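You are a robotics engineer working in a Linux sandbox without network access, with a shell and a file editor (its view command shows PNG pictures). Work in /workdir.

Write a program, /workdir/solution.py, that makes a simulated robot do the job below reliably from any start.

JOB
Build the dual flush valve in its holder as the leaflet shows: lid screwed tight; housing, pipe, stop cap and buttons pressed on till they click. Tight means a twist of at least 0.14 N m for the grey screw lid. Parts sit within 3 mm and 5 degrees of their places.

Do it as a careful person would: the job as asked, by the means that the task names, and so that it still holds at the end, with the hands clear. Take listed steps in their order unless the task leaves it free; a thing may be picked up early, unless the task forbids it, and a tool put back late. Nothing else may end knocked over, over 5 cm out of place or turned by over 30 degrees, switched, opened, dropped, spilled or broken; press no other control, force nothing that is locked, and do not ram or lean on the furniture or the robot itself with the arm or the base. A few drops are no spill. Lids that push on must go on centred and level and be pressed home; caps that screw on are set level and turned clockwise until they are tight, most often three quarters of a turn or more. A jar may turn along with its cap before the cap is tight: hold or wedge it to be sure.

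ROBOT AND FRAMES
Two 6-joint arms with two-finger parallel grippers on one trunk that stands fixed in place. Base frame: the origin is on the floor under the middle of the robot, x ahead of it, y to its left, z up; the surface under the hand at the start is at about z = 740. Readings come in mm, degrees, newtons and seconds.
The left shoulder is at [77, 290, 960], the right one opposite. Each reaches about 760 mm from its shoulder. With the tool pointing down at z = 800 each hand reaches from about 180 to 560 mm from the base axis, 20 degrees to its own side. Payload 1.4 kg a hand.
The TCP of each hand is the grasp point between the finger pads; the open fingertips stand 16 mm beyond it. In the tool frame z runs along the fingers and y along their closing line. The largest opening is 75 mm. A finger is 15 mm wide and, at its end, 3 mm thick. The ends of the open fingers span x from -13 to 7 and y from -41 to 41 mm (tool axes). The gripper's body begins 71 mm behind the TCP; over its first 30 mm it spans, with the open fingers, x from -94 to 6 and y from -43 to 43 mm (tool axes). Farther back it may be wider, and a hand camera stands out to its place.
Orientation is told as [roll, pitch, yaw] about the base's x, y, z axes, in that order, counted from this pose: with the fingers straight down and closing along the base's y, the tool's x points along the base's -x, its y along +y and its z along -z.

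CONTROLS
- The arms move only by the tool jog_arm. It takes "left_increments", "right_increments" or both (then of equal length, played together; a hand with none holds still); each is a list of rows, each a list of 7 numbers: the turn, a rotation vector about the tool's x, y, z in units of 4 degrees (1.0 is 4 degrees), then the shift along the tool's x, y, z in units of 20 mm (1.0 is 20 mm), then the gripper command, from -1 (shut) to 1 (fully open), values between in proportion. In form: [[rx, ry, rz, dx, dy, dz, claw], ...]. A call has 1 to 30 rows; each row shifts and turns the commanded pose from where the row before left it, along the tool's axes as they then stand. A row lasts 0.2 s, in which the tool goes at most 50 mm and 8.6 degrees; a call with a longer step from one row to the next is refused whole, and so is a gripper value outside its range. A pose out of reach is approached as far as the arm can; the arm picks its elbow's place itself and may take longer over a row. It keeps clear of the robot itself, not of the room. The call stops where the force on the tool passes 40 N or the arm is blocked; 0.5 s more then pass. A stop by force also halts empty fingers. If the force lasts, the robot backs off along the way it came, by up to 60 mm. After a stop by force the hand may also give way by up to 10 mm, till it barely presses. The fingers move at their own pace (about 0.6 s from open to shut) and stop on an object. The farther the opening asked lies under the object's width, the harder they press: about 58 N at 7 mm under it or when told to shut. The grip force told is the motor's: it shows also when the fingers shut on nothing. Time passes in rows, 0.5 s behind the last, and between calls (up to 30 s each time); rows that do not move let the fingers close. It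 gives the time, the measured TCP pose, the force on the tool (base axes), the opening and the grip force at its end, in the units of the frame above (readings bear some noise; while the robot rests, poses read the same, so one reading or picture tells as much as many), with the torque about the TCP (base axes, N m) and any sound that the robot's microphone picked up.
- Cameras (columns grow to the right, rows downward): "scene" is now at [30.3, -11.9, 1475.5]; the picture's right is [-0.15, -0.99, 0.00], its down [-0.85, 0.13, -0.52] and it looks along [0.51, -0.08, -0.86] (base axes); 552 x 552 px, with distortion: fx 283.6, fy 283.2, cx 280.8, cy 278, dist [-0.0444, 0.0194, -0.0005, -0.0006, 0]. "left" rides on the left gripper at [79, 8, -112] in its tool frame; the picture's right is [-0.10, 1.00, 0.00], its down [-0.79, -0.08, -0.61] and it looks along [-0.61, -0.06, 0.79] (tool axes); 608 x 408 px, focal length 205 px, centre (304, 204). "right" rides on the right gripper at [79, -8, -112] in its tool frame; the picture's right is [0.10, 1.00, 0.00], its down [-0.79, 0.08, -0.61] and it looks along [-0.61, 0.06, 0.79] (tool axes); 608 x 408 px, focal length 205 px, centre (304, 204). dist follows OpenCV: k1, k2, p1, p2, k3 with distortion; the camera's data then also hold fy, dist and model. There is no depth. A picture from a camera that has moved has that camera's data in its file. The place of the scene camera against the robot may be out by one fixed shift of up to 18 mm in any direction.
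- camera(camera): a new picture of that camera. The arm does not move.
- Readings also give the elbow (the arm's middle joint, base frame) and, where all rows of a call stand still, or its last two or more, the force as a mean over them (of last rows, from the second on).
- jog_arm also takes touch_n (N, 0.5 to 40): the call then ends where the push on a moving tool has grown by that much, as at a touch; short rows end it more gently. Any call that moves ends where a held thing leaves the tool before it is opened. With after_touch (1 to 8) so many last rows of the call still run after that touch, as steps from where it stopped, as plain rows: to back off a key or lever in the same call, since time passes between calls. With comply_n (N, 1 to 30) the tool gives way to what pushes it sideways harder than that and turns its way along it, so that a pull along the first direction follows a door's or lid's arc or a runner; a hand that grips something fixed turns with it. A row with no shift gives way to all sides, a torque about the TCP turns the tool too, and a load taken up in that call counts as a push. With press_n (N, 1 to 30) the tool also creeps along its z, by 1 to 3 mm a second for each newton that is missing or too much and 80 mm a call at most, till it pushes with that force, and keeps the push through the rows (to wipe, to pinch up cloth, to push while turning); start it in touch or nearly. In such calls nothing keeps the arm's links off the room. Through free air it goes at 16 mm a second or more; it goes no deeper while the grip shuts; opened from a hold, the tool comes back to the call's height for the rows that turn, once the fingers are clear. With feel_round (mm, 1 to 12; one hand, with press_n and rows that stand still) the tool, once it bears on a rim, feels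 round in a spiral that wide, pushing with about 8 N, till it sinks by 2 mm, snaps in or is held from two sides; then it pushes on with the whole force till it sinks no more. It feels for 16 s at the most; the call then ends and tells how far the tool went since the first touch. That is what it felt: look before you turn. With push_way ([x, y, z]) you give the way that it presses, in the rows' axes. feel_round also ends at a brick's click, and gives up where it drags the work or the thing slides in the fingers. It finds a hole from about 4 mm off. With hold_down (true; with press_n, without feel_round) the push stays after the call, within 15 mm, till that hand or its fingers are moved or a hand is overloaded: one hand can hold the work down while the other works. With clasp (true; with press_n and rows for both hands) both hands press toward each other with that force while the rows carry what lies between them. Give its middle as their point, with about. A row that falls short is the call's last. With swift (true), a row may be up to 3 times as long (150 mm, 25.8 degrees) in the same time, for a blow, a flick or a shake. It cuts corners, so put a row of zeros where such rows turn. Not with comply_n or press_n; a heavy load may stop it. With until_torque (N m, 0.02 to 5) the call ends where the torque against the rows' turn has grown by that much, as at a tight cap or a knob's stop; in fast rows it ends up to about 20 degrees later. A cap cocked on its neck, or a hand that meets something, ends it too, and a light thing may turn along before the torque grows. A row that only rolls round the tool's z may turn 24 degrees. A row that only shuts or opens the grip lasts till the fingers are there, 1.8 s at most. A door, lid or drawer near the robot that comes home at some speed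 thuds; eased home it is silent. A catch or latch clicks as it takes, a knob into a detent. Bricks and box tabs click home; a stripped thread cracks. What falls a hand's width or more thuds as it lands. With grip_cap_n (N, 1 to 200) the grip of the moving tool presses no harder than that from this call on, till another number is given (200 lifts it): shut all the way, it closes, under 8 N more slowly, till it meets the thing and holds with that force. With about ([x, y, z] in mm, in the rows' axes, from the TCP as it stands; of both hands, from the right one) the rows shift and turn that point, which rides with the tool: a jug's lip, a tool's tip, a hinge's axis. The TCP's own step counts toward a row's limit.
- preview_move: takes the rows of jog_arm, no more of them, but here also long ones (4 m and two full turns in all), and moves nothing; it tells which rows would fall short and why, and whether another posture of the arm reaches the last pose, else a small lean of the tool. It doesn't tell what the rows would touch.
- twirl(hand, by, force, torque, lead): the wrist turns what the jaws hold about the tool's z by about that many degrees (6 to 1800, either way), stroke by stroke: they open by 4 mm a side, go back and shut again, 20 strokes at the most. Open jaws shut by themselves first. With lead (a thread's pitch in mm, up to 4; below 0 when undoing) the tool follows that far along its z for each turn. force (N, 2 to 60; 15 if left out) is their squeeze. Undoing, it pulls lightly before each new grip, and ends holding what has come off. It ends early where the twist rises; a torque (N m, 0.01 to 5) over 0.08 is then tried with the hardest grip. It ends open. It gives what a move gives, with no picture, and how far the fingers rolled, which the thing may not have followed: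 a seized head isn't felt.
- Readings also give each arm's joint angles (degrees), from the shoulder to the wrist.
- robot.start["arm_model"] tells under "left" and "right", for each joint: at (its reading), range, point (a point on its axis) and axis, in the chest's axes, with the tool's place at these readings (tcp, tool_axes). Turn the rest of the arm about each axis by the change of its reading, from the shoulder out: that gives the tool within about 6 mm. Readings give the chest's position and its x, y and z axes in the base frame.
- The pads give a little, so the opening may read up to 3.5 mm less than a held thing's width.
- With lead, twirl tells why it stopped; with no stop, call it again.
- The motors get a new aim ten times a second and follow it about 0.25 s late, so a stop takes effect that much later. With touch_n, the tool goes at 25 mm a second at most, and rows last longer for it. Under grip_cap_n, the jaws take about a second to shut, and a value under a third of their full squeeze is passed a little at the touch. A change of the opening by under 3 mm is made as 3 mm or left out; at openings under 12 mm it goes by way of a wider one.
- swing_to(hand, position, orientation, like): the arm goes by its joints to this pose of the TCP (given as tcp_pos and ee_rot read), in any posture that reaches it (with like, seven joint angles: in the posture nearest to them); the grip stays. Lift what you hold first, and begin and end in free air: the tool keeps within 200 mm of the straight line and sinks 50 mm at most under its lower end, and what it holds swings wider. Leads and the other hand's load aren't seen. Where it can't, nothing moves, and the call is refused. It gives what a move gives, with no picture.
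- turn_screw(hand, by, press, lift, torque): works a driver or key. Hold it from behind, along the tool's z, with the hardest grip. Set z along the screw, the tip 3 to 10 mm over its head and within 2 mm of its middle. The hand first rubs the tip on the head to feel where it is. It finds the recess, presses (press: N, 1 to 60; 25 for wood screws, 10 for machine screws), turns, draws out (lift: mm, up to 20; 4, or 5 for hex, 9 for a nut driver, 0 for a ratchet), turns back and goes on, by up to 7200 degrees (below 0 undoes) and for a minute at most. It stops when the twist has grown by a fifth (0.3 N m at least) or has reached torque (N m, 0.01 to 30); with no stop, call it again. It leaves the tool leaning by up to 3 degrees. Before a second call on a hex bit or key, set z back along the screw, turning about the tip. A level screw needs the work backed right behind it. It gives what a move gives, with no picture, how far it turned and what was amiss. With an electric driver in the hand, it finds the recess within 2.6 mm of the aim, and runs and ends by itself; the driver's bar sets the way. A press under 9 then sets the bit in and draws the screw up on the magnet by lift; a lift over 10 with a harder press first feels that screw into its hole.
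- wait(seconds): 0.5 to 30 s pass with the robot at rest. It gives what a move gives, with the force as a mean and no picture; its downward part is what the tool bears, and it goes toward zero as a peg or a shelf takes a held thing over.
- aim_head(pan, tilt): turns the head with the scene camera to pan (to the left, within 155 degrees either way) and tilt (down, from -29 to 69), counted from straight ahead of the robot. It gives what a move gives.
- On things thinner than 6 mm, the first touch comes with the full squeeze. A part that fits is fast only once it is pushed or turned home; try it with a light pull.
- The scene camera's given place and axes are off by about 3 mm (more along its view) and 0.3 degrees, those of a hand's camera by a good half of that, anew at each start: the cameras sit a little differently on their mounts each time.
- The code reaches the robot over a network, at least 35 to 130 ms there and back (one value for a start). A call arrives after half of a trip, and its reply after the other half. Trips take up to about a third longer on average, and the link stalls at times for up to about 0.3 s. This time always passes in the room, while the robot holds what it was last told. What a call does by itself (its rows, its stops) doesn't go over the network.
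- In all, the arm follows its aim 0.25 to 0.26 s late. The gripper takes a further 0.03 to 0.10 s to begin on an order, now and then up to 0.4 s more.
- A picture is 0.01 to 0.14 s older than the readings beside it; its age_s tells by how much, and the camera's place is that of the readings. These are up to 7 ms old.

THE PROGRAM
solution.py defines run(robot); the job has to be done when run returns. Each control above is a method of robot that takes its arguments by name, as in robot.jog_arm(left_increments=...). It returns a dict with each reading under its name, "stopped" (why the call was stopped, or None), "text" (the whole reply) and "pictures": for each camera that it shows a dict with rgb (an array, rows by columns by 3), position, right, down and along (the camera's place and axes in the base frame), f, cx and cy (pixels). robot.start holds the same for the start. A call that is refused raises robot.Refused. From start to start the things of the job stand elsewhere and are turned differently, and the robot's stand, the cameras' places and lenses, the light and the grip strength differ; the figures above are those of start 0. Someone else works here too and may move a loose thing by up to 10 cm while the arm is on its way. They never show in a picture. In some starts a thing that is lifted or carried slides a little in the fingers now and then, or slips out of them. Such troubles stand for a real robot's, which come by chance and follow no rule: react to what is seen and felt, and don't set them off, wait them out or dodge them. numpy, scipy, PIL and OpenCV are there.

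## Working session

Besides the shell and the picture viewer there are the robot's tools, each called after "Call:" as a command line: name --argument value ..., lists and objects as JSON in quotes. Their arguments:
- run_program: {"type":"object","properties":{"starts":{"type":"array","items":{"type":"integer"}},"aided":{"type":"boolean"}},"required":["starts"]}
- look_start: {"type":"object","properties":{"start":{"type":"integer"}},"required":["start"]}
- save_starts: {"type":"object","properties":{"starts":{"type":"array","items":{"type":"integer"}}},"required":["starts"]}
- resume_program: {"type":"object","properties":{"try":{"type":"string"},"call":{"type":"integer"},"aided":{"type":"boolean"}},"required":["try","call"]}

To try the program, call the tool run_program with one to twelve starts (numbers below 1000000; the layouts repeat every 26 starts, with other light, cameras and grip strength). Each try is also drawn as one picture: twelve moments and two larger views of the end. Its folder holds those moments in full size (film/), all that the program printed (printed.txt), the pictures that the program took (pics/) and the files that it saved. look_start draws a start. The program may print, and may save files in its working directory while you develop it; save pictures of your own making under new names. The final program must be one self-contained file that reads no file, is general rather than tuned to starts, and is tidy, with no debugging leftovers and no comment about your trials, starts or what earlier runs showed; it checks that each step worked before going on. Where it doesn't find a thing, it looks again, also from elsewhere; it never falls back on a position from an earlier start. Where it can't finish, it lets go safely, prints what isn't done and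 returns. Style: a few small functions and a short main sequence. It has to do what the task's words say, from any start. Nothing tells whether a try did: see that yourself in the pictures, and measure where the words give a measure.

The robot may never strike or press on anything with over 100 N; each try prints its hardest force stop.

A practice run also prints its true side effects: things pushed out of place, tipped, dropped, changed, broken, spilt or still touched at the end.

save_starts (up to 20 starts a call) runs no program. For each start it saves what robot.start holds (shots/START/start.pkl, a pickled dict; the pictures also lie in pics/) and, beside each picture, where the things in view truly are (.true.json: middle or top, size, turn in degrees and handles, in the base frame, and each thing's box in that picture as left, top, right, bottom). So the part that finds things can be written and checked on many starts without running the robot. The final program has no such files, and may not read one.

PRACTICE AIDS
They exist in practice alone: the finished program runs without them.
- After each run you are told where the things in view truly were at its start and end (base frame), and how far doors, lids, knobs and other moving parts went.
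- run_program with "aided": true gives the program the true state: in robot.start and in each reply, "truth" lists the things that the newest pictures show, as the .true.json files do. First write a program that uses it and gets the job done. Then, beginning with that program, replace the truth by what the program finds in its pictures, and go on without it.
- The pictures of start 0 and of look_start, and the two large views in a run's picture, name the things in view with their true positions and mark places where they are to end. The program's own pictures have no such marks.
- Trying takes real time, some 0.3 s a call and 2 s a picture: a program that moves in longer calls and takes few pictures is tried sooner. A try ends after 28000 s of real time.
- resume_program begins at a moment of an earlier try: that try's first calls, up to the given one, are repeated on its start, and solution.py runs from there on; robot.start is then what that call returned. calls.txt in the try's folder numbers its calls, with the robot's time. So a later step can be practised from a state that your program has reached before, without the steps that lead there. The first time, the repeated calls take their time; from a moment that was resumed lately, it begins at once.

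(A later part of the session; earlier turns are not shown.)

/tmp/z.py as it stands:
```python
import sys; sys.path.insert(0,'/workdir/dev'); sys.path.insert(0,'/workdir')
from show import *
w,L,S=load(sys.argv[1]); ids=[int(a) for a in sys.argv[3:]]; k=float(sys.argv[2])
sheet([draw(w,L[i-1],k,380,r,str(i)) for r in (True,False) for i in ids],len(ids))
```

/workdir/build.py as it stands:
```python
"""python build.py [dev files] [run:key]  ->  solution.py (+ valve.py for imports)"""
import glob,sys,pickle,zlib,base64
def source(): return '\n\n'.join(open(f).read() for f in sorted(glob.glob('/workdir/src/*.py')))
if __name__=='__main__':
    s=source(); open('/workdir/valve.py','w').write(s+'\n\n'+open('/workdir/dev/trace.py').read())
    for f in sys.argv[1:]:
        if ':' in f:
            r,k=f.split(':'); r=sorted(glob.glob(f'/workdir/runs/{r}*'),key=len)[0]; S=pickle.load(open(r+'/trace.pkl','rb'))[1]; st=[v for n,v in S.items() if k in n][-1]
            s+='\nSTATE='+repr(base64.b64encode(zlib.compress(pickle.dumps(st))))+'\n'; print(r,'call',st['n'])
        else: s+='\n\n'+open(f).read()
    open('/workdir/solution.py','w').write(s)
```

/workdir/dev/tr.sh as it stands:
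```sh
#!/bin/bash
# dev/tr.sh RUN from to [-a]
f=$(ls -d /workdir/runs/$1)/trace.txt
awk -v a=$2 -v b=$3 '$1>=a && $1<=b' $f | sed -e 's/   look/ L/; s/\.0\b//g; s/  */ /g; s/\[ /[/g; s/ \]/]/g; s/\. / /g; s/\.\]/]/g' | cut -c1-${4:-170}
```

Call:
run_program --starts '[52,53,54,56,58,59,65,66,68,61]' --aided true

```text
start 52: the program ran to its end; ended at 1079 s after 550 calls; force stops 0; side effects: none; picture: runs/029_start52/film.png
truly, at the start (base frame, mm): valve seat middle [490.0, 115.0, 798.0], turned -4.0 degrees; red seal washer middle [459.0, -197.0, 758.0], turned -84.0 degrees; grey lift tube middle [555.0, -251.0, 788.0], turned 42.0 degrees; blue float middle [376.0, -215.0, 755.0], turned 30.0 degrees; steel ring weight middle [309.0, -414.0, 744.0], turned -40.0 degrees; green float middle [310.0, -197.0, 754.0], turned 138.0 degrees; white valve housing middle [398.0, 234.0, 768.0], turned 95.0 degrees; black overflow pipe middle [470.0, -309.0, 808.0], turned -84.0 degrees; yellow stop cap middle [320.0, -279.0, 747.0], turned -55.0 degrees; grey screw lid middle [333.0, -87.0, 751.0], turned 86.0 degrees; large flush button middle [359.0, 47.0, 748.0], turned -158.0 degrees; small flush button middle [581.0, 237.0, 748.0], turned -117.0 degrees; peg board middle [465.0, -254.0, 757.0], turned -84.0 degrees
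truly, at the end (base frame, mm): valve seat middle [447.0, -53.0, 806.0], turned -90.0 degrees; red seal washer middle [447.0, -51.0, 780.0], turned 112.0 degrees; grey lift tube middle [447.0, -50.0, 830.0], turned 13.0 degrees; green float middle [447.0, -3.0, 820.0], turned -133.0 degrees; white valve housing middle [447.0, -50.0, 828.0], turned -179.0 degrees; black overflow pipe middle [447.0, -97.0, 831.0], turned -10.0 degrees; yellow stop cap middle [447.0, -2.0, 862.0], turned 48.0 degrees; grey screw lid middle [447.0, -50.0, 886.0], turned -86.0 degrees; large flush button middle [446.0, -40.0, 898.0], turned -86.0 degrees; small flush button middle [448.0, -66.0, 898.0], turned -85.0 degrees; peg board middle [464.0, -255.0, 757.0], turned -85.0 degrees
22 Trying again: the valve seat is not where it was.
550 The valve is built.
1395 s 140 pics 153 cpu

start 53: the program ran to its end; ended at 1227 s after 613 calls; force stops 0; side effects: none; picture: runs/029_start53/film.png
truly, at the start (base frame, mm): valve seat middle [452.0, 195.0, 798.0], turned -3.0 degrees; red seal washer middle [470.0, -266.0, 758.0], turned -69.0 degrees; grey lift tube middle [251.0, -317.0, 788.0], turned -35.0 degrees; blue float middle [608.0, -276.0, 755.0], turned -168.0 degrees; steel ring weight middle [360.0, 97.0, 744.0], turned -9.0 degrees; green float middle [554.0, -79.0, 754.0], turned 122.0 degrees; white valve housing middle [578.0, 27.0, 768.0], turned -18.0 degrees; black overflow pipe middle [510.0, -372.0, 808.0], turned -69.0 degrees; yellow stop cap middle [404.0, -179.0, 747.0], turned 63.0 degrees; grey screw lid middle [515.0, 375.0, 751.0], turned -56.0 degrees; large flush button middle [618.0, 263.0, 748.0], turned 71.0 degrees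; small flush button middle [368.0, -64.0, 748.0], turned 121.0 degrees; peg board middle [491.0, -320.0, 757.0], turned -69.0 degrees
truly, at the end (base frame, mm): valve seat middle [447.0, -53.0, 806.0], turned -91.0 degrees; grey lift tube middle [448.0, -50.0, 830.0], turned -110.0 degrees; green float middle [449.0, -2.0, 820.0], turned 108.0 degrees; white valve housing middle [447.0, -50.0, 828.0], turned 179.0 degrees; black overflow pipe middle [446.0, -97.0, 831.0], turned 5.0 degrees; yellow stop cap middle [448.0, -2.0, 862.0], turned 138.0 degrees; grey screw lid middle [447.0, -50.0, 886.0], turned -89.0 degrees; large flush button middle [447.0, -40.0, 898.0], turned -91.0 degrees; small flush button middle [448.0, -65.0, 898.0], turned -89.0 degrees; peg board middle [491.0, -320.0, 757.0], turned -69.0 degrees
613 The valve is built.
1573 s 152 pics 188 cpu

start 54: the program ran to its end; ended at 1071 s after 558 calls; force stops 0; side effects: none; picture: runs/029_start54/film.png
truly, at the start (base frame, mm): valve seat middle [594.0, -146.0, 798.0], turned -3.0 degrees; red seal washer middle [433.0, -300.0, 758.0], turned -64.0 degrees; grey lift tube middle [306.0, -445.0, 788.0], turned -36.0 degrees; blue float middle [304.0, -300.0, 755.0], turned -27.0 degrees; steel ring weight middle [576.0, -313.0, 744.0], turned 58.0 degrees; green float middle [610.0, -371.0, 754.0], turned -179.0 degrees; white valve housing middle [475.0, 63.0, 768.0], turned -87.0 degrees; black overflow pipe middle [482.0, -402.0, 808.0], turned -64.0 degrees; yellow stop cap middle [334.0, -120.0, 747.0], turned 125.0 degrees; grey screw lid middle [605.0, -45.0, 751.0], turned -50.0 degrees; large flush button middle [329.0, -213.0, 748.0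], turned 24.0 degrees; small flush button middle [304.0, -74.0, 748.0], turned -96.0 degrees; peg board middle [458.0, -353.0, 757.0], turned -64.0 degrees
truly, at the end (base frame, mm): valve seat middle [447.0, -153.0, 806.0], turned -89.0 degrees; red seal washer middle [447.0, -150.0, 780.0], turned 175.0 degrees; grey lift tube middle [447.0, -150.0, 830.0], turned 24.0 degrees; steel ring weight middle [448.0, -150.0, 845.0], turned 73.0 degrees; green float middle [446.0, -102.0, 820.0], turned -178.0 degrees; white valve housing middle [447.0, -150.0, 828.0], turned -90.0 degrees; black overflow pipe middle [447.0, -197.0, 831.0], turned 11.0 degrees; yellow stop cap middle [446.0, -102.0, 862.0], turned 139.0 degrees; grey screw lid middle [447.0, -150.0, 886.0], turned -86.0 degrees; large flush button middle [446.0, -140.0, 898.0], turned -86.0 degrees; small flush button middle [448.0, -165.0, 898.0], turned -85.0 degrees; peg board middle [458.0, -354.0, 757.0], turned -65.0 degrees
558 The valve is built.
1404 s 146 pics 156 cpu

start 56: the program ran to its end; ended at 1315 s after 513 calls; force stops 0; side effects: none; picture: runs/029_start56/film.png
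truly, at the start (base frame, mm): valve seat middle [348.0, 242.0, 798.0], turned 42.0 degrees; red seal washer middle [496.0, -124.0, 758.0], turned -76.0 degrees; grey lift tube middle [545.0, -29.0, 788.0], turned 41.0 degrees; blue float middle [508.0, 72.0, 755.0], turned -166.0 degrees; steel ring weight middle [395.0, -137.0, 744.0], turned 7.0 degrees; green float middle [333.0, -284.0, 754.0], turned 112.0 degrees; white valve housing middle [649.0, 245.0, 768.0], turned -141.0 degrees; black overflow pipe middle [523.0, -234.0, 808.0], turned -76.0 degrees; yellow stop cap middle [422.0, -243.0, 747.0], turned -19.0 degrees; grey screw lid middle [290.0, -148.0, 751.0], turned 168.0 degrees; large flush button middle [245.0, 129.0, 748.0], turned 13.0 degrees; small flush button middle [326.0, -23.0, 748.0], turned -68.0 degrees; peg board middle [510.0, -181.0, 757.0], turned -76.0 degrees
truly, at the end (base frame, mm): valve seat middle [397.0, -3.0, 806.0], turned -90.0 degrees; red seal washer middle [397.0, 0.0, 780.0], turned 104.0 degrees; grey lift tube middle [397.0, 0.0, 830.0], turned 89.0 degrees; blue float middle [397.0, 1.0, 825.0], turned 152.0 degrees; steel ring weight middle [397.0, 1.0, 845.0], turned 101.0 degrees; green float middle [333.0, -284.0, 754.0], turned 112.0 degrees; white valve housing middle [219.0, 1.0, 797.0], turned 60.0 degrees; black overflow pipe middle [523.0, -234.0, 808.0], turned -76.0 degrees; yellow stop cap middle [422.0, -243.0, 747.0], turned -19.0 degrees; grey screw lid middle [290.0, -148.0, 751.0], turned 168.0 degrees; large flush button middle [245.0, 129.0, 748.0], turned 13.0 degrees; small flush button middle [326.0, -23.0, 748.0], turned -68.0 degrees
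189 Trying again: the ring weight is not where it was.
227 Trying again: the ring weight does not sit right.
243 Trying again: the fingers missed the ring weight.
258 Trying again: the ring weight lies differently.
272 Trying again: the fingers missed the ring weight.
290 Trying again: the fingers missed the ring weight.
307 Trying again: the fingers missed the ring weight.
355 Trying again: the housing is not where it was.
369 Trying again: the housing is not where it was.
383 Trying again: the housing is not where it was.
397 Trying again: the housing is not where it was.
411 Trying again: the housing is not where it was.
425 Trying again: the housing is not where it was.
439 Trying again: the housing is not where it was.
453 Trying again: the housing is not where it was.
467 Trying again: the housing is not where it was.
481 Trying again: the housing is not where it was.
495 Trying again: the housing is not where it was.
509 Trying again: the housing is not where it was.
509 Stopped: the housing was not found.
513 Not done: housing, green float, stop cap, overflow pipe, screw lid, small button, large button
1263 s 144 pics 267 cpu

start 58: the program ran to its end; ended at 1289 s after 627 calls; force stops 0; side effects: none; picture: runs/029_start58/film.png
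truly, at the start (base frame, mm): valve seat middle [487.0, 302.0, 798.0], turned -169.0 degrees; red seal washer middle [584.0, -208.0, 758.0], turned -111.0 degrees; grey lift tube middle [564.0, 82.0, 788.0], turned 157.0 degrees; blue float middle [333.0, -9.0, 755.0], turned -2.0 degrees; steel ring weight middle [561.0, -60.0, 744.0], turned 155.0 degrees; green float middle [366.0, -242.0, 754.0], turned -176.0 degrees; white valve housing middle [465.0, 201.0, 768.0], turned -179.0 degrees; black overflow pipe middle [543.0, -313.0, 808.0], turned -111.0 degrees; yellow stop cap middle [337.0, -184.0, 747.0], turned -53.0 degrees; grey screw lid middle [353.0, -105.0, 751.0], turned -108.0 degrees; large flush button middle [656.0, 253.0, 748.0], turned -73.0 degrees; small flush button middle [373.0, 106.0, 748.0], turned -17.0 degrees; peg board middle [563.0, -262.0, 757.0], turned -111.0 degrees
truly, at the end (base frame, mm): valve seat middle [447.0, -53.0, 806.0], turned -91.0 degrees; grey lift tube middle [447.0, -51.0, 830.0], turned 156.0 degrees; blue float middle [448.0, -51.0, 825.0], turned -33.0 degrees; green float middle [448.0, -3.0, 820.0], turned 177.0 degrees; white valve housing middle [447.0, -50.0, 828.0], turned 89.0 degrees; black overflow pipe middle [447.0, -97.0, 831.0], turned -36.0 degrees; yellow stop cap middle [448.0, -2.0, 862.0], turned -55.0 degrees; grey screw lid middle [447.0, -50.0, 886.0], turned -88.0 degrees; large flush button middle [447.0, -40.0, 898.0], turned -87.0 degrees; small flush button middle [448.0, -66.0, 898.0], turned -88.0 degrees
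627 The valve is built.
1599 s 156 pics 206 cpu

start 59: the program ran to its end; ended at 1082 s after 564 calls; force stops 0; side effects: none; picture: runs/029_start59/film.png
truly, at the start (base frame, mm): valve seat middle [378.0, 219.0, 798.0], turned 115.0 degrees; red seal washer middle [435.0, -105.0, 758.0], turned -100.0 degrees; grey lift tube middle [606.0, -220.0, 788.0], turned 158.0 degrees; blue float middle [450.0, -304.0, 755.0], turned -83.0 degrees; steel ring weight middle [331.0, 93.0, 744.0], turned -78.0 degrees; green float middle [555.0, -109.0, 754.0], turned -121.0 degrees; white valve housing middle [362.0, 342.0, 768.0], turned 148.0 degrees; black overflow pipe middle [416.0, -217.0, 808.0], turned -100.0 degrees; yellow stop cap middle [305.0, -102.0, 747.0], turned -146.0 degrees; grey screw lid middle [303.0, -2.0, 751.0], turned -108.0 degrees; large flush button middle [280.0, 167.0, 748.0], turned -21.0 degrees; small flush button middle [356.0, 464.0, 748.0], turned -140.0 degrees; peg board middle [426.0, -163.0, 757.0], turned -100.0 degrees
truly, at the end (base frame, mm): valve seat middle [447.0, 47.0, 806.0], turned -91.0 degrees; grey lift tube middle [448.0, 50.0, 830.0], turned -173.0 degrees; green float middle [449.0, 98.0, 820.0], turned 177.0 degrees; white valve housing middle [448.0, 50.0, 828.0], turned 88.0 degrees; black overflow pipe middle [446.0, 3.0, 831.0], turned -27.0 degrees; yellow stop cap middle [449.0, 98.0, 862.0], turned 77.0 degrees; grey screw lid middle [448.0, 50.0, 886.0], turned -90.0 degrees; large flush button middle [448.0, 60.0, 898.0], turned -90.0 degrees; small flush button middle [448.0, 35.0, 898.0], turned -90.0 degrees
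564 The valve is built.
1428 s 137 pics 141 cpu

start 65: the program ran to its end; ended at 1526 s after 754 calls; force stops 0; side effects: none; picture: runs/029_start65/film.png
truly, at the start (base frame, mm): valve seat middle [601.0, 120.0, 798.0], turned -120.0 degrees; red seal washer middle [506.0, -226.0, 758.0], turned -87.0 degrees; grey lift tube middle [622.0, -73.0, 755.0], turned -96.0 degrees; blue float middle [408.0, -249.0, 755.0], turned 176.0 degrees; steel ring weight middle [650.0, -261.0, 744.0], turned 164.0 degrees; green float middle [319.0, 2.0, 754.0], turned 84.0 degrees; white valve housing middle [396.0, 187.0, 768.0], turned -110.0 degrees; black overflow pipe middle [513.0, -339.0, 808.0], turned -87.0 degrees; yellow stop cap middle [600.0, -407.0, 747.0], turned 177.0 degrees; grey screw lid middle [406.0, 59.0, 751.0], turned 6.0 degrees; large flush button middle [503.0, 323.0, 748.0], turned 140.0 degrees; small flush button middle [481.0, 177.0, 748.0], turned 47.0 degrees; peg board middle [510.0, -284.0, 757.0], turned -87.0 degrees
truly, at the end (base frame, mm): valve seat middle [497.0, -53.0, 806.0], turned -90.0 degrees; grey lift tube middle [496.0, -50.0, 830.0], turned -36.0 degrees; green float middle [497.0, -3.0, 820.0], turned 86.0 degrees; white valve housing middle [497.0, -50.0, 828.0], turned 91.0 degrees; black overflow pipe middle [497.0, -97.0, 831.0], turned -11.0 degrees; yellow stop cap middle [496.0, -2.0, 862.0], turned -108.0 degrees; grey screw lid middle [497.0, -50.0, 886.0], turned -87.0 degrees; large flush button middle [496.0, -40.0, 898.0], turned -87.0 degrees; small flush button middle [497.0, -65.0, 898.0], turned -89.0 degrees
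98 Trying again: stopped in row 2 (right hand): the held thing left the tool; the commanded pose is now the measured one.
115 Trying again: the fingers missed the seal washer.
131 Trying again: the fingers missed the seal washer.
754 The valve is built.
1899 s 174 pics 191 cpu

start 66: the program ran to its end; ended at 1381 s after 712 calls; force stops 0; side effects: none; picture: runs/029_start66/film.png
truly, at the start (base frame, mm): valve seat middle [255.0, 99.0, 798.0], turned -125.0 degrees; red seal washer middle [528.0, -269.0, 758.0], turned -94.0 degrees; grey lift tube middle [323.0, -380.0, 788.0], turned -78.0 degrees; blue float middle [581.0, -187.0, 755.0], turned -141.0 degrees; steel ring weight middle [411.0, -283.0, 744.0], turned -141.0 degrees; green float middle [343.0, -49.0, 754.0], turned 57.0 degrees; white valve housing middle [507.0, 81.0, 768.0], turned 179.0 degrees; black overflow pipe middle [521.0, -382.0, 808.0], turned -94.0 degrees; yellow stop cap middle [651.0, -228.0, 747.0], turned -174.0 degrees; grey screw lid middle [384.0, 39.0, 751.0], turned 104.0 degrees; large flush button middle [591.0, -33.0, 748.0], turned -92.0 degrees; small flush button middle [515.0, -63.0, 748.0], turned 22.0 degrees; peg board middle [524.0, -327.0, 757.0], turned -94.0 degrees
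truly, at the end (base frame, mm): valve seat middle [447.0, -103.0, 806.0], turned -89.0 degrees; red seal washer middle [447.0, -100.0, 780.0], turned -137.0 degrees; grey lift tube middle [447.0, -100.0, 830.0], turned -1.0 degrees; blue float middle [447.0, -101.0, 825.0], turned -80.0 degrees; green float middle [446.0, -52.0, 820.0], turned 56.0 degrees; white valve housing middle [447.0, -100.0, 828.0], turned -90.0 degrees; black overflow pipe middle [448.0, -147.0, 831.0], turned -17.0 degrees; yellow stop cap middle [447.0, -52.0, 862.0], turned -173.0 degrees; grey screw lid middle [447.0, -100.0, 886.0], turned -87.0 degrees; large flush button middle [446.0, -89.0, 898.0], turned -85.0 degrees; small flush button middle [448.0, -115.0, 898.0], turned -86.0 degrees
204 Trying again: the housing lies differently.
531 Trying again: the large button lies differently.
536 Trying again: the large button is not where it was.
545 Trying again: the large button is not where it was.
671 Trying again: the large button does not go on.
712 The valve is built.
1825 s 182 pics 193 cpu

start 68: the program ran to its end; ended at 1858 s after 884 calls; force stops 0; side effects: none; picture: runs/029_start68/film.png
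truly, at the start (base frame, mm): valve seat middle [610.0, 36.0, 798.0], turned 115.0 degrees; red seal washer middle [594.0, -190.0, 758.0], turned -115.0 degrees; grey lift tube middle [386.0, -276.0, 788.0], turned 93.0 degrees; blue float middle [400.0, -100.0, 755.0], turned 1.0 degrees; steel ring weight middle [338.0, -415.0, 744.0], turned -169.0 degrees; green float middle [638.0, -424.0, 754.0], turned -26.0 degrees; white valve housing middle [446.0, 129.0, 768.0], turned -31.0 degrees; black overflow pipe middle [545.0, -292.0, 808.0], turned -115.0 degrees; yellow stop cap middle [405.0, -412.0, 747.0], turned -29.0 degrees; grey screw lid middle [313.0, -81.0, 751.0], turned 4.0 degrees; large flush button middle [705.0, 242.0, 748.0], turned 119.0 degrees; small flush button middle [420.0, 15.0, 748.0], turned -140.0 degrees
truly, at the end (base frame, mm): valve seat middle [432.0, -122.0, 787.0], turned -68.0 degrees; grey lift tube middle [403.0, -131.0, 779.0], turned 117.0 degrees; blue float middle [385.0, -138.0, 773.0], turned -51.0 degrees; green float middle [381.0, -88.0, 781.0], turned 103.0 degrees; white valve housing middle [411.0, -128.0, 782.0], turned 114.0 degrees; black overflow pipe middle [426.0, -172.0, 779.0], turned -82.0 degrees; yellow stop cap middle [362.0, -96.0, 776.0], turned 120.0 degrees; grey screw lid middle [359.0, -148.0, 769.0], turned -67.0 degrees; large flush button middle [645.0, 40.0, 751.0], turned -8.0 degrees; small flush button middle [354.0, -167.0, 765.0], turned -67.0 degrees
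116 Trying again: the seal washer does not sit right.
130 Trying again: the fingers missed the seal washer.
146 Trying again: the fingers missed the seal washer.
161 Trying again: the fingers missed the seal washer.
176 Trying again: the fingers missed the seal washer.
325 Trying again: the housing is not where it was.
741 Trying again: the large button does not click.
763 Trying again: the large button does not click.
776 Trying again: the fingers missed the large button.
791 Trying again: the fingers missed the large button.
823 Trying again: the fingers missed the large button.
852 Trying again: the large button has slipped from the fingers.
868 Trying again: no arm can bring the large button to its place.
871 Trying again: no arm can bring the large button to its place.
874 Trying again: no arm can bring the large button to its place.
877 Trying again: no arm can bring the large button to its place.
879 Trying again: no arm can bring the large button to its place.
881 Trying again: no arm can bring the large button to its place.
881 Stopped: the large button could not be mounted.
884 Not done: large button
2332 s 204 pics 288 cpu

start 61: the program ran to its end; ended at 1577 s after 745 calls; force stops 0; side effects: none; picture: runs/029_start61/film.png
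truly, at the start (base frame, mm): valve seat middle [470.0, 61.0, 798.0], turned 96.0 degrees; red seal washer middle [475.0, -246.0, 758.0], turned -103.0 degrees; grey lift tube middle [558.0, -291.0, 788.0], turned 32.0 degrees; blue float middle [319.0, -143.0, 755.0], turned 156.0 degrees; steel ring weight middle [372.0, 59.0, 744.0], turned 80.0 degrees; green float middle [346.0, -294.0, 754.0], turned 113.0 degrees; white valve housing middle [349.0, 182.0, 768.0], turned -138.0 degrees; black overflow pipe middle [449.0, -356.0, 808.0], turned -103.0 degrees; yellow stop cap middle [300.0, -405.0, 747.0], turned -31.0 degrees; grey screw lid middle [554.0, -147.0, 751.0], turned 87.0 degrees; large flush button middle [558.0, 71.0, 748.0], turned -77.0 degrees; small flush button middle [463.0, 318.0, 748.0], turned 57.0 degrees; peg board middle [462.0, -303.0, 757.0], turned -103.0 degrees; valve leaflet middle [728.0, -52.0, 873.0], turned -84.0 degrees
truly, at the end (base frame, mm): valve seat middle [447.0, -103.0, 806.0], turned -91.0 degrees; green float middle [448.0, -52.0, 820.0], turned -157.0 degrees; white valve housing middle [447.0, -100.0, 828.0], turned 89.0 degrees; black overflow pipe middle [446.0, -147.0, 831.0], turned -30.0 degrees; yellow stop cap middle [448.0, -52.0, 862.0], turned 43.0 degrees; grey screw lid middle [447.0, -100.0, 886.0], turned -90.0 degrees; large flush button middle [447.0, -89.0, 898.0], turned -91.0 degrees; small flush button middle [447.0, -115.0, 898.0], turned -88.0 degrees; peg board middle [461.0, -303.0, 757.0], turned -104.0 degrees
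104 Trying again: the seal washer does not sit right.
117 Trying again: the fingers missed the seal washer.
745 The valve is built.
1869 s 163 pics 176 cpu
```

```bash
cd /workdir && dev/tr.sh 029_start56 183 385 160
```

```text
184 p56 L blue float 0.88 base 0.85 gap 53 off [0.3 -0.3 0.1] err [1 -3.9 -0.7] true [397, 0, 825] 0 149.00
186 p57 L blue float 0.90 base 0.88 gap 53 off [-0 0.2 0.5] err [0.7 -3.5 -0.4] true [397, 0, 825] 0 149.00
186 p57 == state ring weight
186 p57 plan ring weight right tilt 0 [0 0 8] False
189 p58 L ring weight 0.03 base None gap 50 err [-18.9 67.5 0.2] true [414, -208, 744] 0 7.00
189 p58 PRINT Trying again: the ring weight is not where it was.
194 p59 plan ring weight right tilt 0 [0 0 8] False
196 p60 L ring weight 0.82 base None gap 50 err [0 -4.1 0.4] true [414, -208, 744] 0 7.00
200 p61 L ring weight 0.76 base None gap 50 err [0 -4.1 0.4] true [414, -208, 744] 0 7.00
202 p62 L ring weight 0.70 base None gap 50 err [-0 -4.1 0.4] true [414, -208, 744] 0 7.00
205 p63 L ring weight 0.91 base None gap 33 err [-0.8 -4 0.4] true [412, -206, 779] 0 7.00
207 p64 L ring weight 0.82 base 0.78 gap 33 off [-5.1 0.6 53.9] err [0.7 -3 -1] true [392, 0, 899] 2 97.00
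209 p64 settle [-1 -1.2 44.6] x2
210 p65 L ring weight 0.79 base 0.84 gap 33 off [-0.9 -1.3 44.9] err [1 -3 -1] true [396, -2, 890] 2 97.00
217 p65 settle [0.5 0.2 40.3] x7
218 p66 L ring weight 0.79 base 0.83 gap 33 off [0.2 0.3 40.3] err [0.1 -3.4 -1.6] true [398, 0, 886] 3 97.00
219 p66 dip [-0.3 -0.5 31.4]
220 p66 slide [0.9 1.2 29.1]
221 p67 L ring weight 0.85 base 0.66 gap 33 off [1 1.1 28.9] err [0.9 -3.6 -2] true [398, 1, 875] 1 97.00
222 p67 slide [1.3 1.6 12.2]
225 p68 L ring weight 0.71 base 0.87 gap 43 off [-0.3 0.2 0.3] err [1.9 -3.6 -0.6] true [396, 0, 845] 0 97.00
227 p69 L ring weight 0.83 base 0.73 gap 43 JUMP 5.26 off [-0.7 0.3 5.6] err [1.6 -3.3 4.6] true [396, 0, 845] 0 97.00
227 p69 PRINT Trying again: the ring weight does not sit right.
230 p69 plan ring weight left tilt 7 [-0 0 8.5] False
235 p70 L ring weight 0.89 base 0.73 gap 50 off [-0.8 -0.3 6.2] err [1.3 -3.8 5.3] true [396, 0, 845] 0 97.00
238 p71 L ring weight 0.80 base 0.77 gap 50 off [-0.8 -0.4 7] err [1.4 -3.8 6] true [396, 0, 845] 0 97.00
240 p72 L ring weight 0.65 base 0.87 gap 50 off [-0.9 -0.5 6.9] err [1.4 -3.8 6] true [396, 0, 845] 0 97.00
243 p72 PRINT Trying again: the fingers missed the ring weight.
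250 p73 plan ring weight right tilt 0 [0 0 8] False
252 p74 L ring weight 0.66 base 0.73 gap 51 off [-0.4 -0.5 6.7] err [0.2 -3.1 5.7] true [397, -1, 845] 0 97.00
256 p75 L ring weight 0.59 base 0.80 gap 51 off [-0.1 -0.7 6.9] err [0.4 -3.2 5.8] true [397, -1, 845] 0 97.00
258 p76 L ring weight 0.78 base 0.86 gap 51 JUMP 10.52 off [-6.4 7.3 9.4] err [-4.8 4.1 8.2] true [397, -1, 845] 0 97.00
258 p76 PRINT Trying again: the ring weight lies differently.
261 p76 plan ring weight right tilt 7 [0 0 8.8] False
263 p77 L ring weight 0.72 base 0.69 gap 50 JUMP 5.16 off [-5.4 3.4 6.2] err [-3.8 0.2 5] true [397, -1, 845] 0 97.00
266 p78 L ring weight 0.68 base 0.71 gap 50 off [-5.6 3.3 6.2] err [-3.9 0.1 5] true [397, -1, 845] 0 97.00
269 p79 L ring weight 0.67 base 0.74 gap 50 off [-5.4 3.2 5.4] err [-3.8 -0.1 4.2] true [397, -1, 845] 0 97.00
272 p79 PRINT Trying again: the fingers missed the ring weight.
277 p80 plan ring weight left tilt 0 [0 0 8] False
280 p81 L ring weight 0.83 base 0.80 gap 51 off [-5 -4.5 14.6] err [-3.8 -8.2 13.4] true [397, 1, 845] 0 100.00
283 p82 L ring weight 0.85 base 0.84 gap 51 off [-5.1 -4.6 15.3] err [-3.9 -8.2 14.1] true [397, 1, 845] 0 100.00
287 p83 L ring weight 0.84 base 0.85 gap 51 off [-5.1 -4.6 14.7] err [-3.9 -8.2 13.4] true [397, 1, 845] 0 100.00
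290 p83 PRINT Trying again: the fingers missed the ring weight.
296 p84 plan ring weight right tilt 15 [0 0 9.5] False
298 p85 L ring weight 0.76 base 0.62 gap 49 off [-10.4 -1 16.8] err [-9.6 -4.6 15.6] true [398, 0, 845] 0 99.00
301 p86 L ring weight 0.71 base 0.66 gap 49 off [-10.6 -0.9 15.9] err [-9.6 -4.6 14.7] true [398, 0, 845] 0 99.00
304 p87 L ring weight 0.53 base 0.72 gap 49 off [-10 -0.8 14.2] err [-9 -4.4 13] true [398, 0, 845] 0 99.00
307 p87 PRINT Trying again: the fingers missed the ring weight.
312 p88 plan ring weight right tilt 7 [0 0 8.8] False
314 p89 L ring weight 0.71 base 0.67 gap 51 off [0.9 0 3.7] err [1.8 -4.8 2.6] true [397, 1, 845] 0 100.00
317 p90 L ring weight 0.74 base 0.66 gap 51 off [0.8 -0.2 2.9] err [1.8 -5 1.7] true [397, 1, 845] 0 100.00
320 p91 L ring weight 0.76 base 0.64 gap 51 off [0.5 0.2 1.9] err [1.5 -4.6 0.7] true [397, 1, 845] 0 100.00
322 p91 slide [0.1 -2 6.7]
325 p92 L ring weight 0.71 base 0.71 gap 43 off [0.4 0.7 1.2] err [1.3 -4 0] true [397, 1, 845] 0 101.00
327 p93 L ring weight 0.72 base 0.64 gap 43 off [0.3 0.7 1.3] err [1.2 -4.1 0.1] true [397, 1, 845] 0 101.00
327 p93 == state housing
327 p93 plan housing left tilt 60 [0 0 81] [220 0]
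331 p94 L housing 0.88 base None gap 73 err [0.2 -3.8 0.7] true [649, 245, 768] 90 -141.00
334 p95 L housing 0.82 base None gap 73 err [-0.3 -4.3 0.7] true [649, 245, 768] 90 -141.00
337 p96 L housing 0.76 base None gap 73 err [-0.5 -4.6 0.7] true [649, 245, 768] 90 -141.00
340 p97 L housing 0.73 base None gap 56 err [-0.2 -5.6 1.5] true [645, 246, 794] 89 -11.00
342 p98 L housing 0.61 base 0.79 gap 56 err [0.7 -3.4 1.3] true [216, 5, 824] 1 60.00
349 p98 plan housing right tilt 15 [0 0 79.5] False
352 p99 L housing 0.56 base 0.63 gap 73 err [-0.2 -2.9 -0.1] true [219, 1, 797] 0 60.00
355 p100 L housing 0.37 base 0.56 gap 73 err [-0.1 -2.9 -0.1] true [219, 1, 797] 0 60.00
355 p100 PRINT Trying again: the housing is not where it was.
363 p102 plan housing right tilt 15 [0 0 79.5] False
366 p103 L housing 0.57 base 0.62 gap 73 err [-0.2 -3.1 0.2] true [219, 1, 797] 0 60.00
369 p104 L housing 0.38 base 0.61 gap 73 err [-0.2 -3.1 0.2] true [219, 1, 797] 0 60.00
369 p104 PRINT Trying again: the housing is not where it was.
377 p106 plan housing right tilt 15 [0 0 79.5] False
380 p107 L housing 0.55 base 0.66 gap 73 err [-0 -3 0.1] true [219, 1, 797] 0 60.00
383 p108 L housing 0.36 base 0.54 gap 73 err [0 -3 0.1] true [219, 1, 797] 0 60.00
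383 p108 PRINT Trying again: the housing is not where it was.
```

```bash
cd /workdir && python build.py && python /tmp/z.py 029_start56 3 69 72 76 82 && cp v/a.png v/b.png && python dev/show.py 029_start56 99 100 -r
```

```text
(no output)
```

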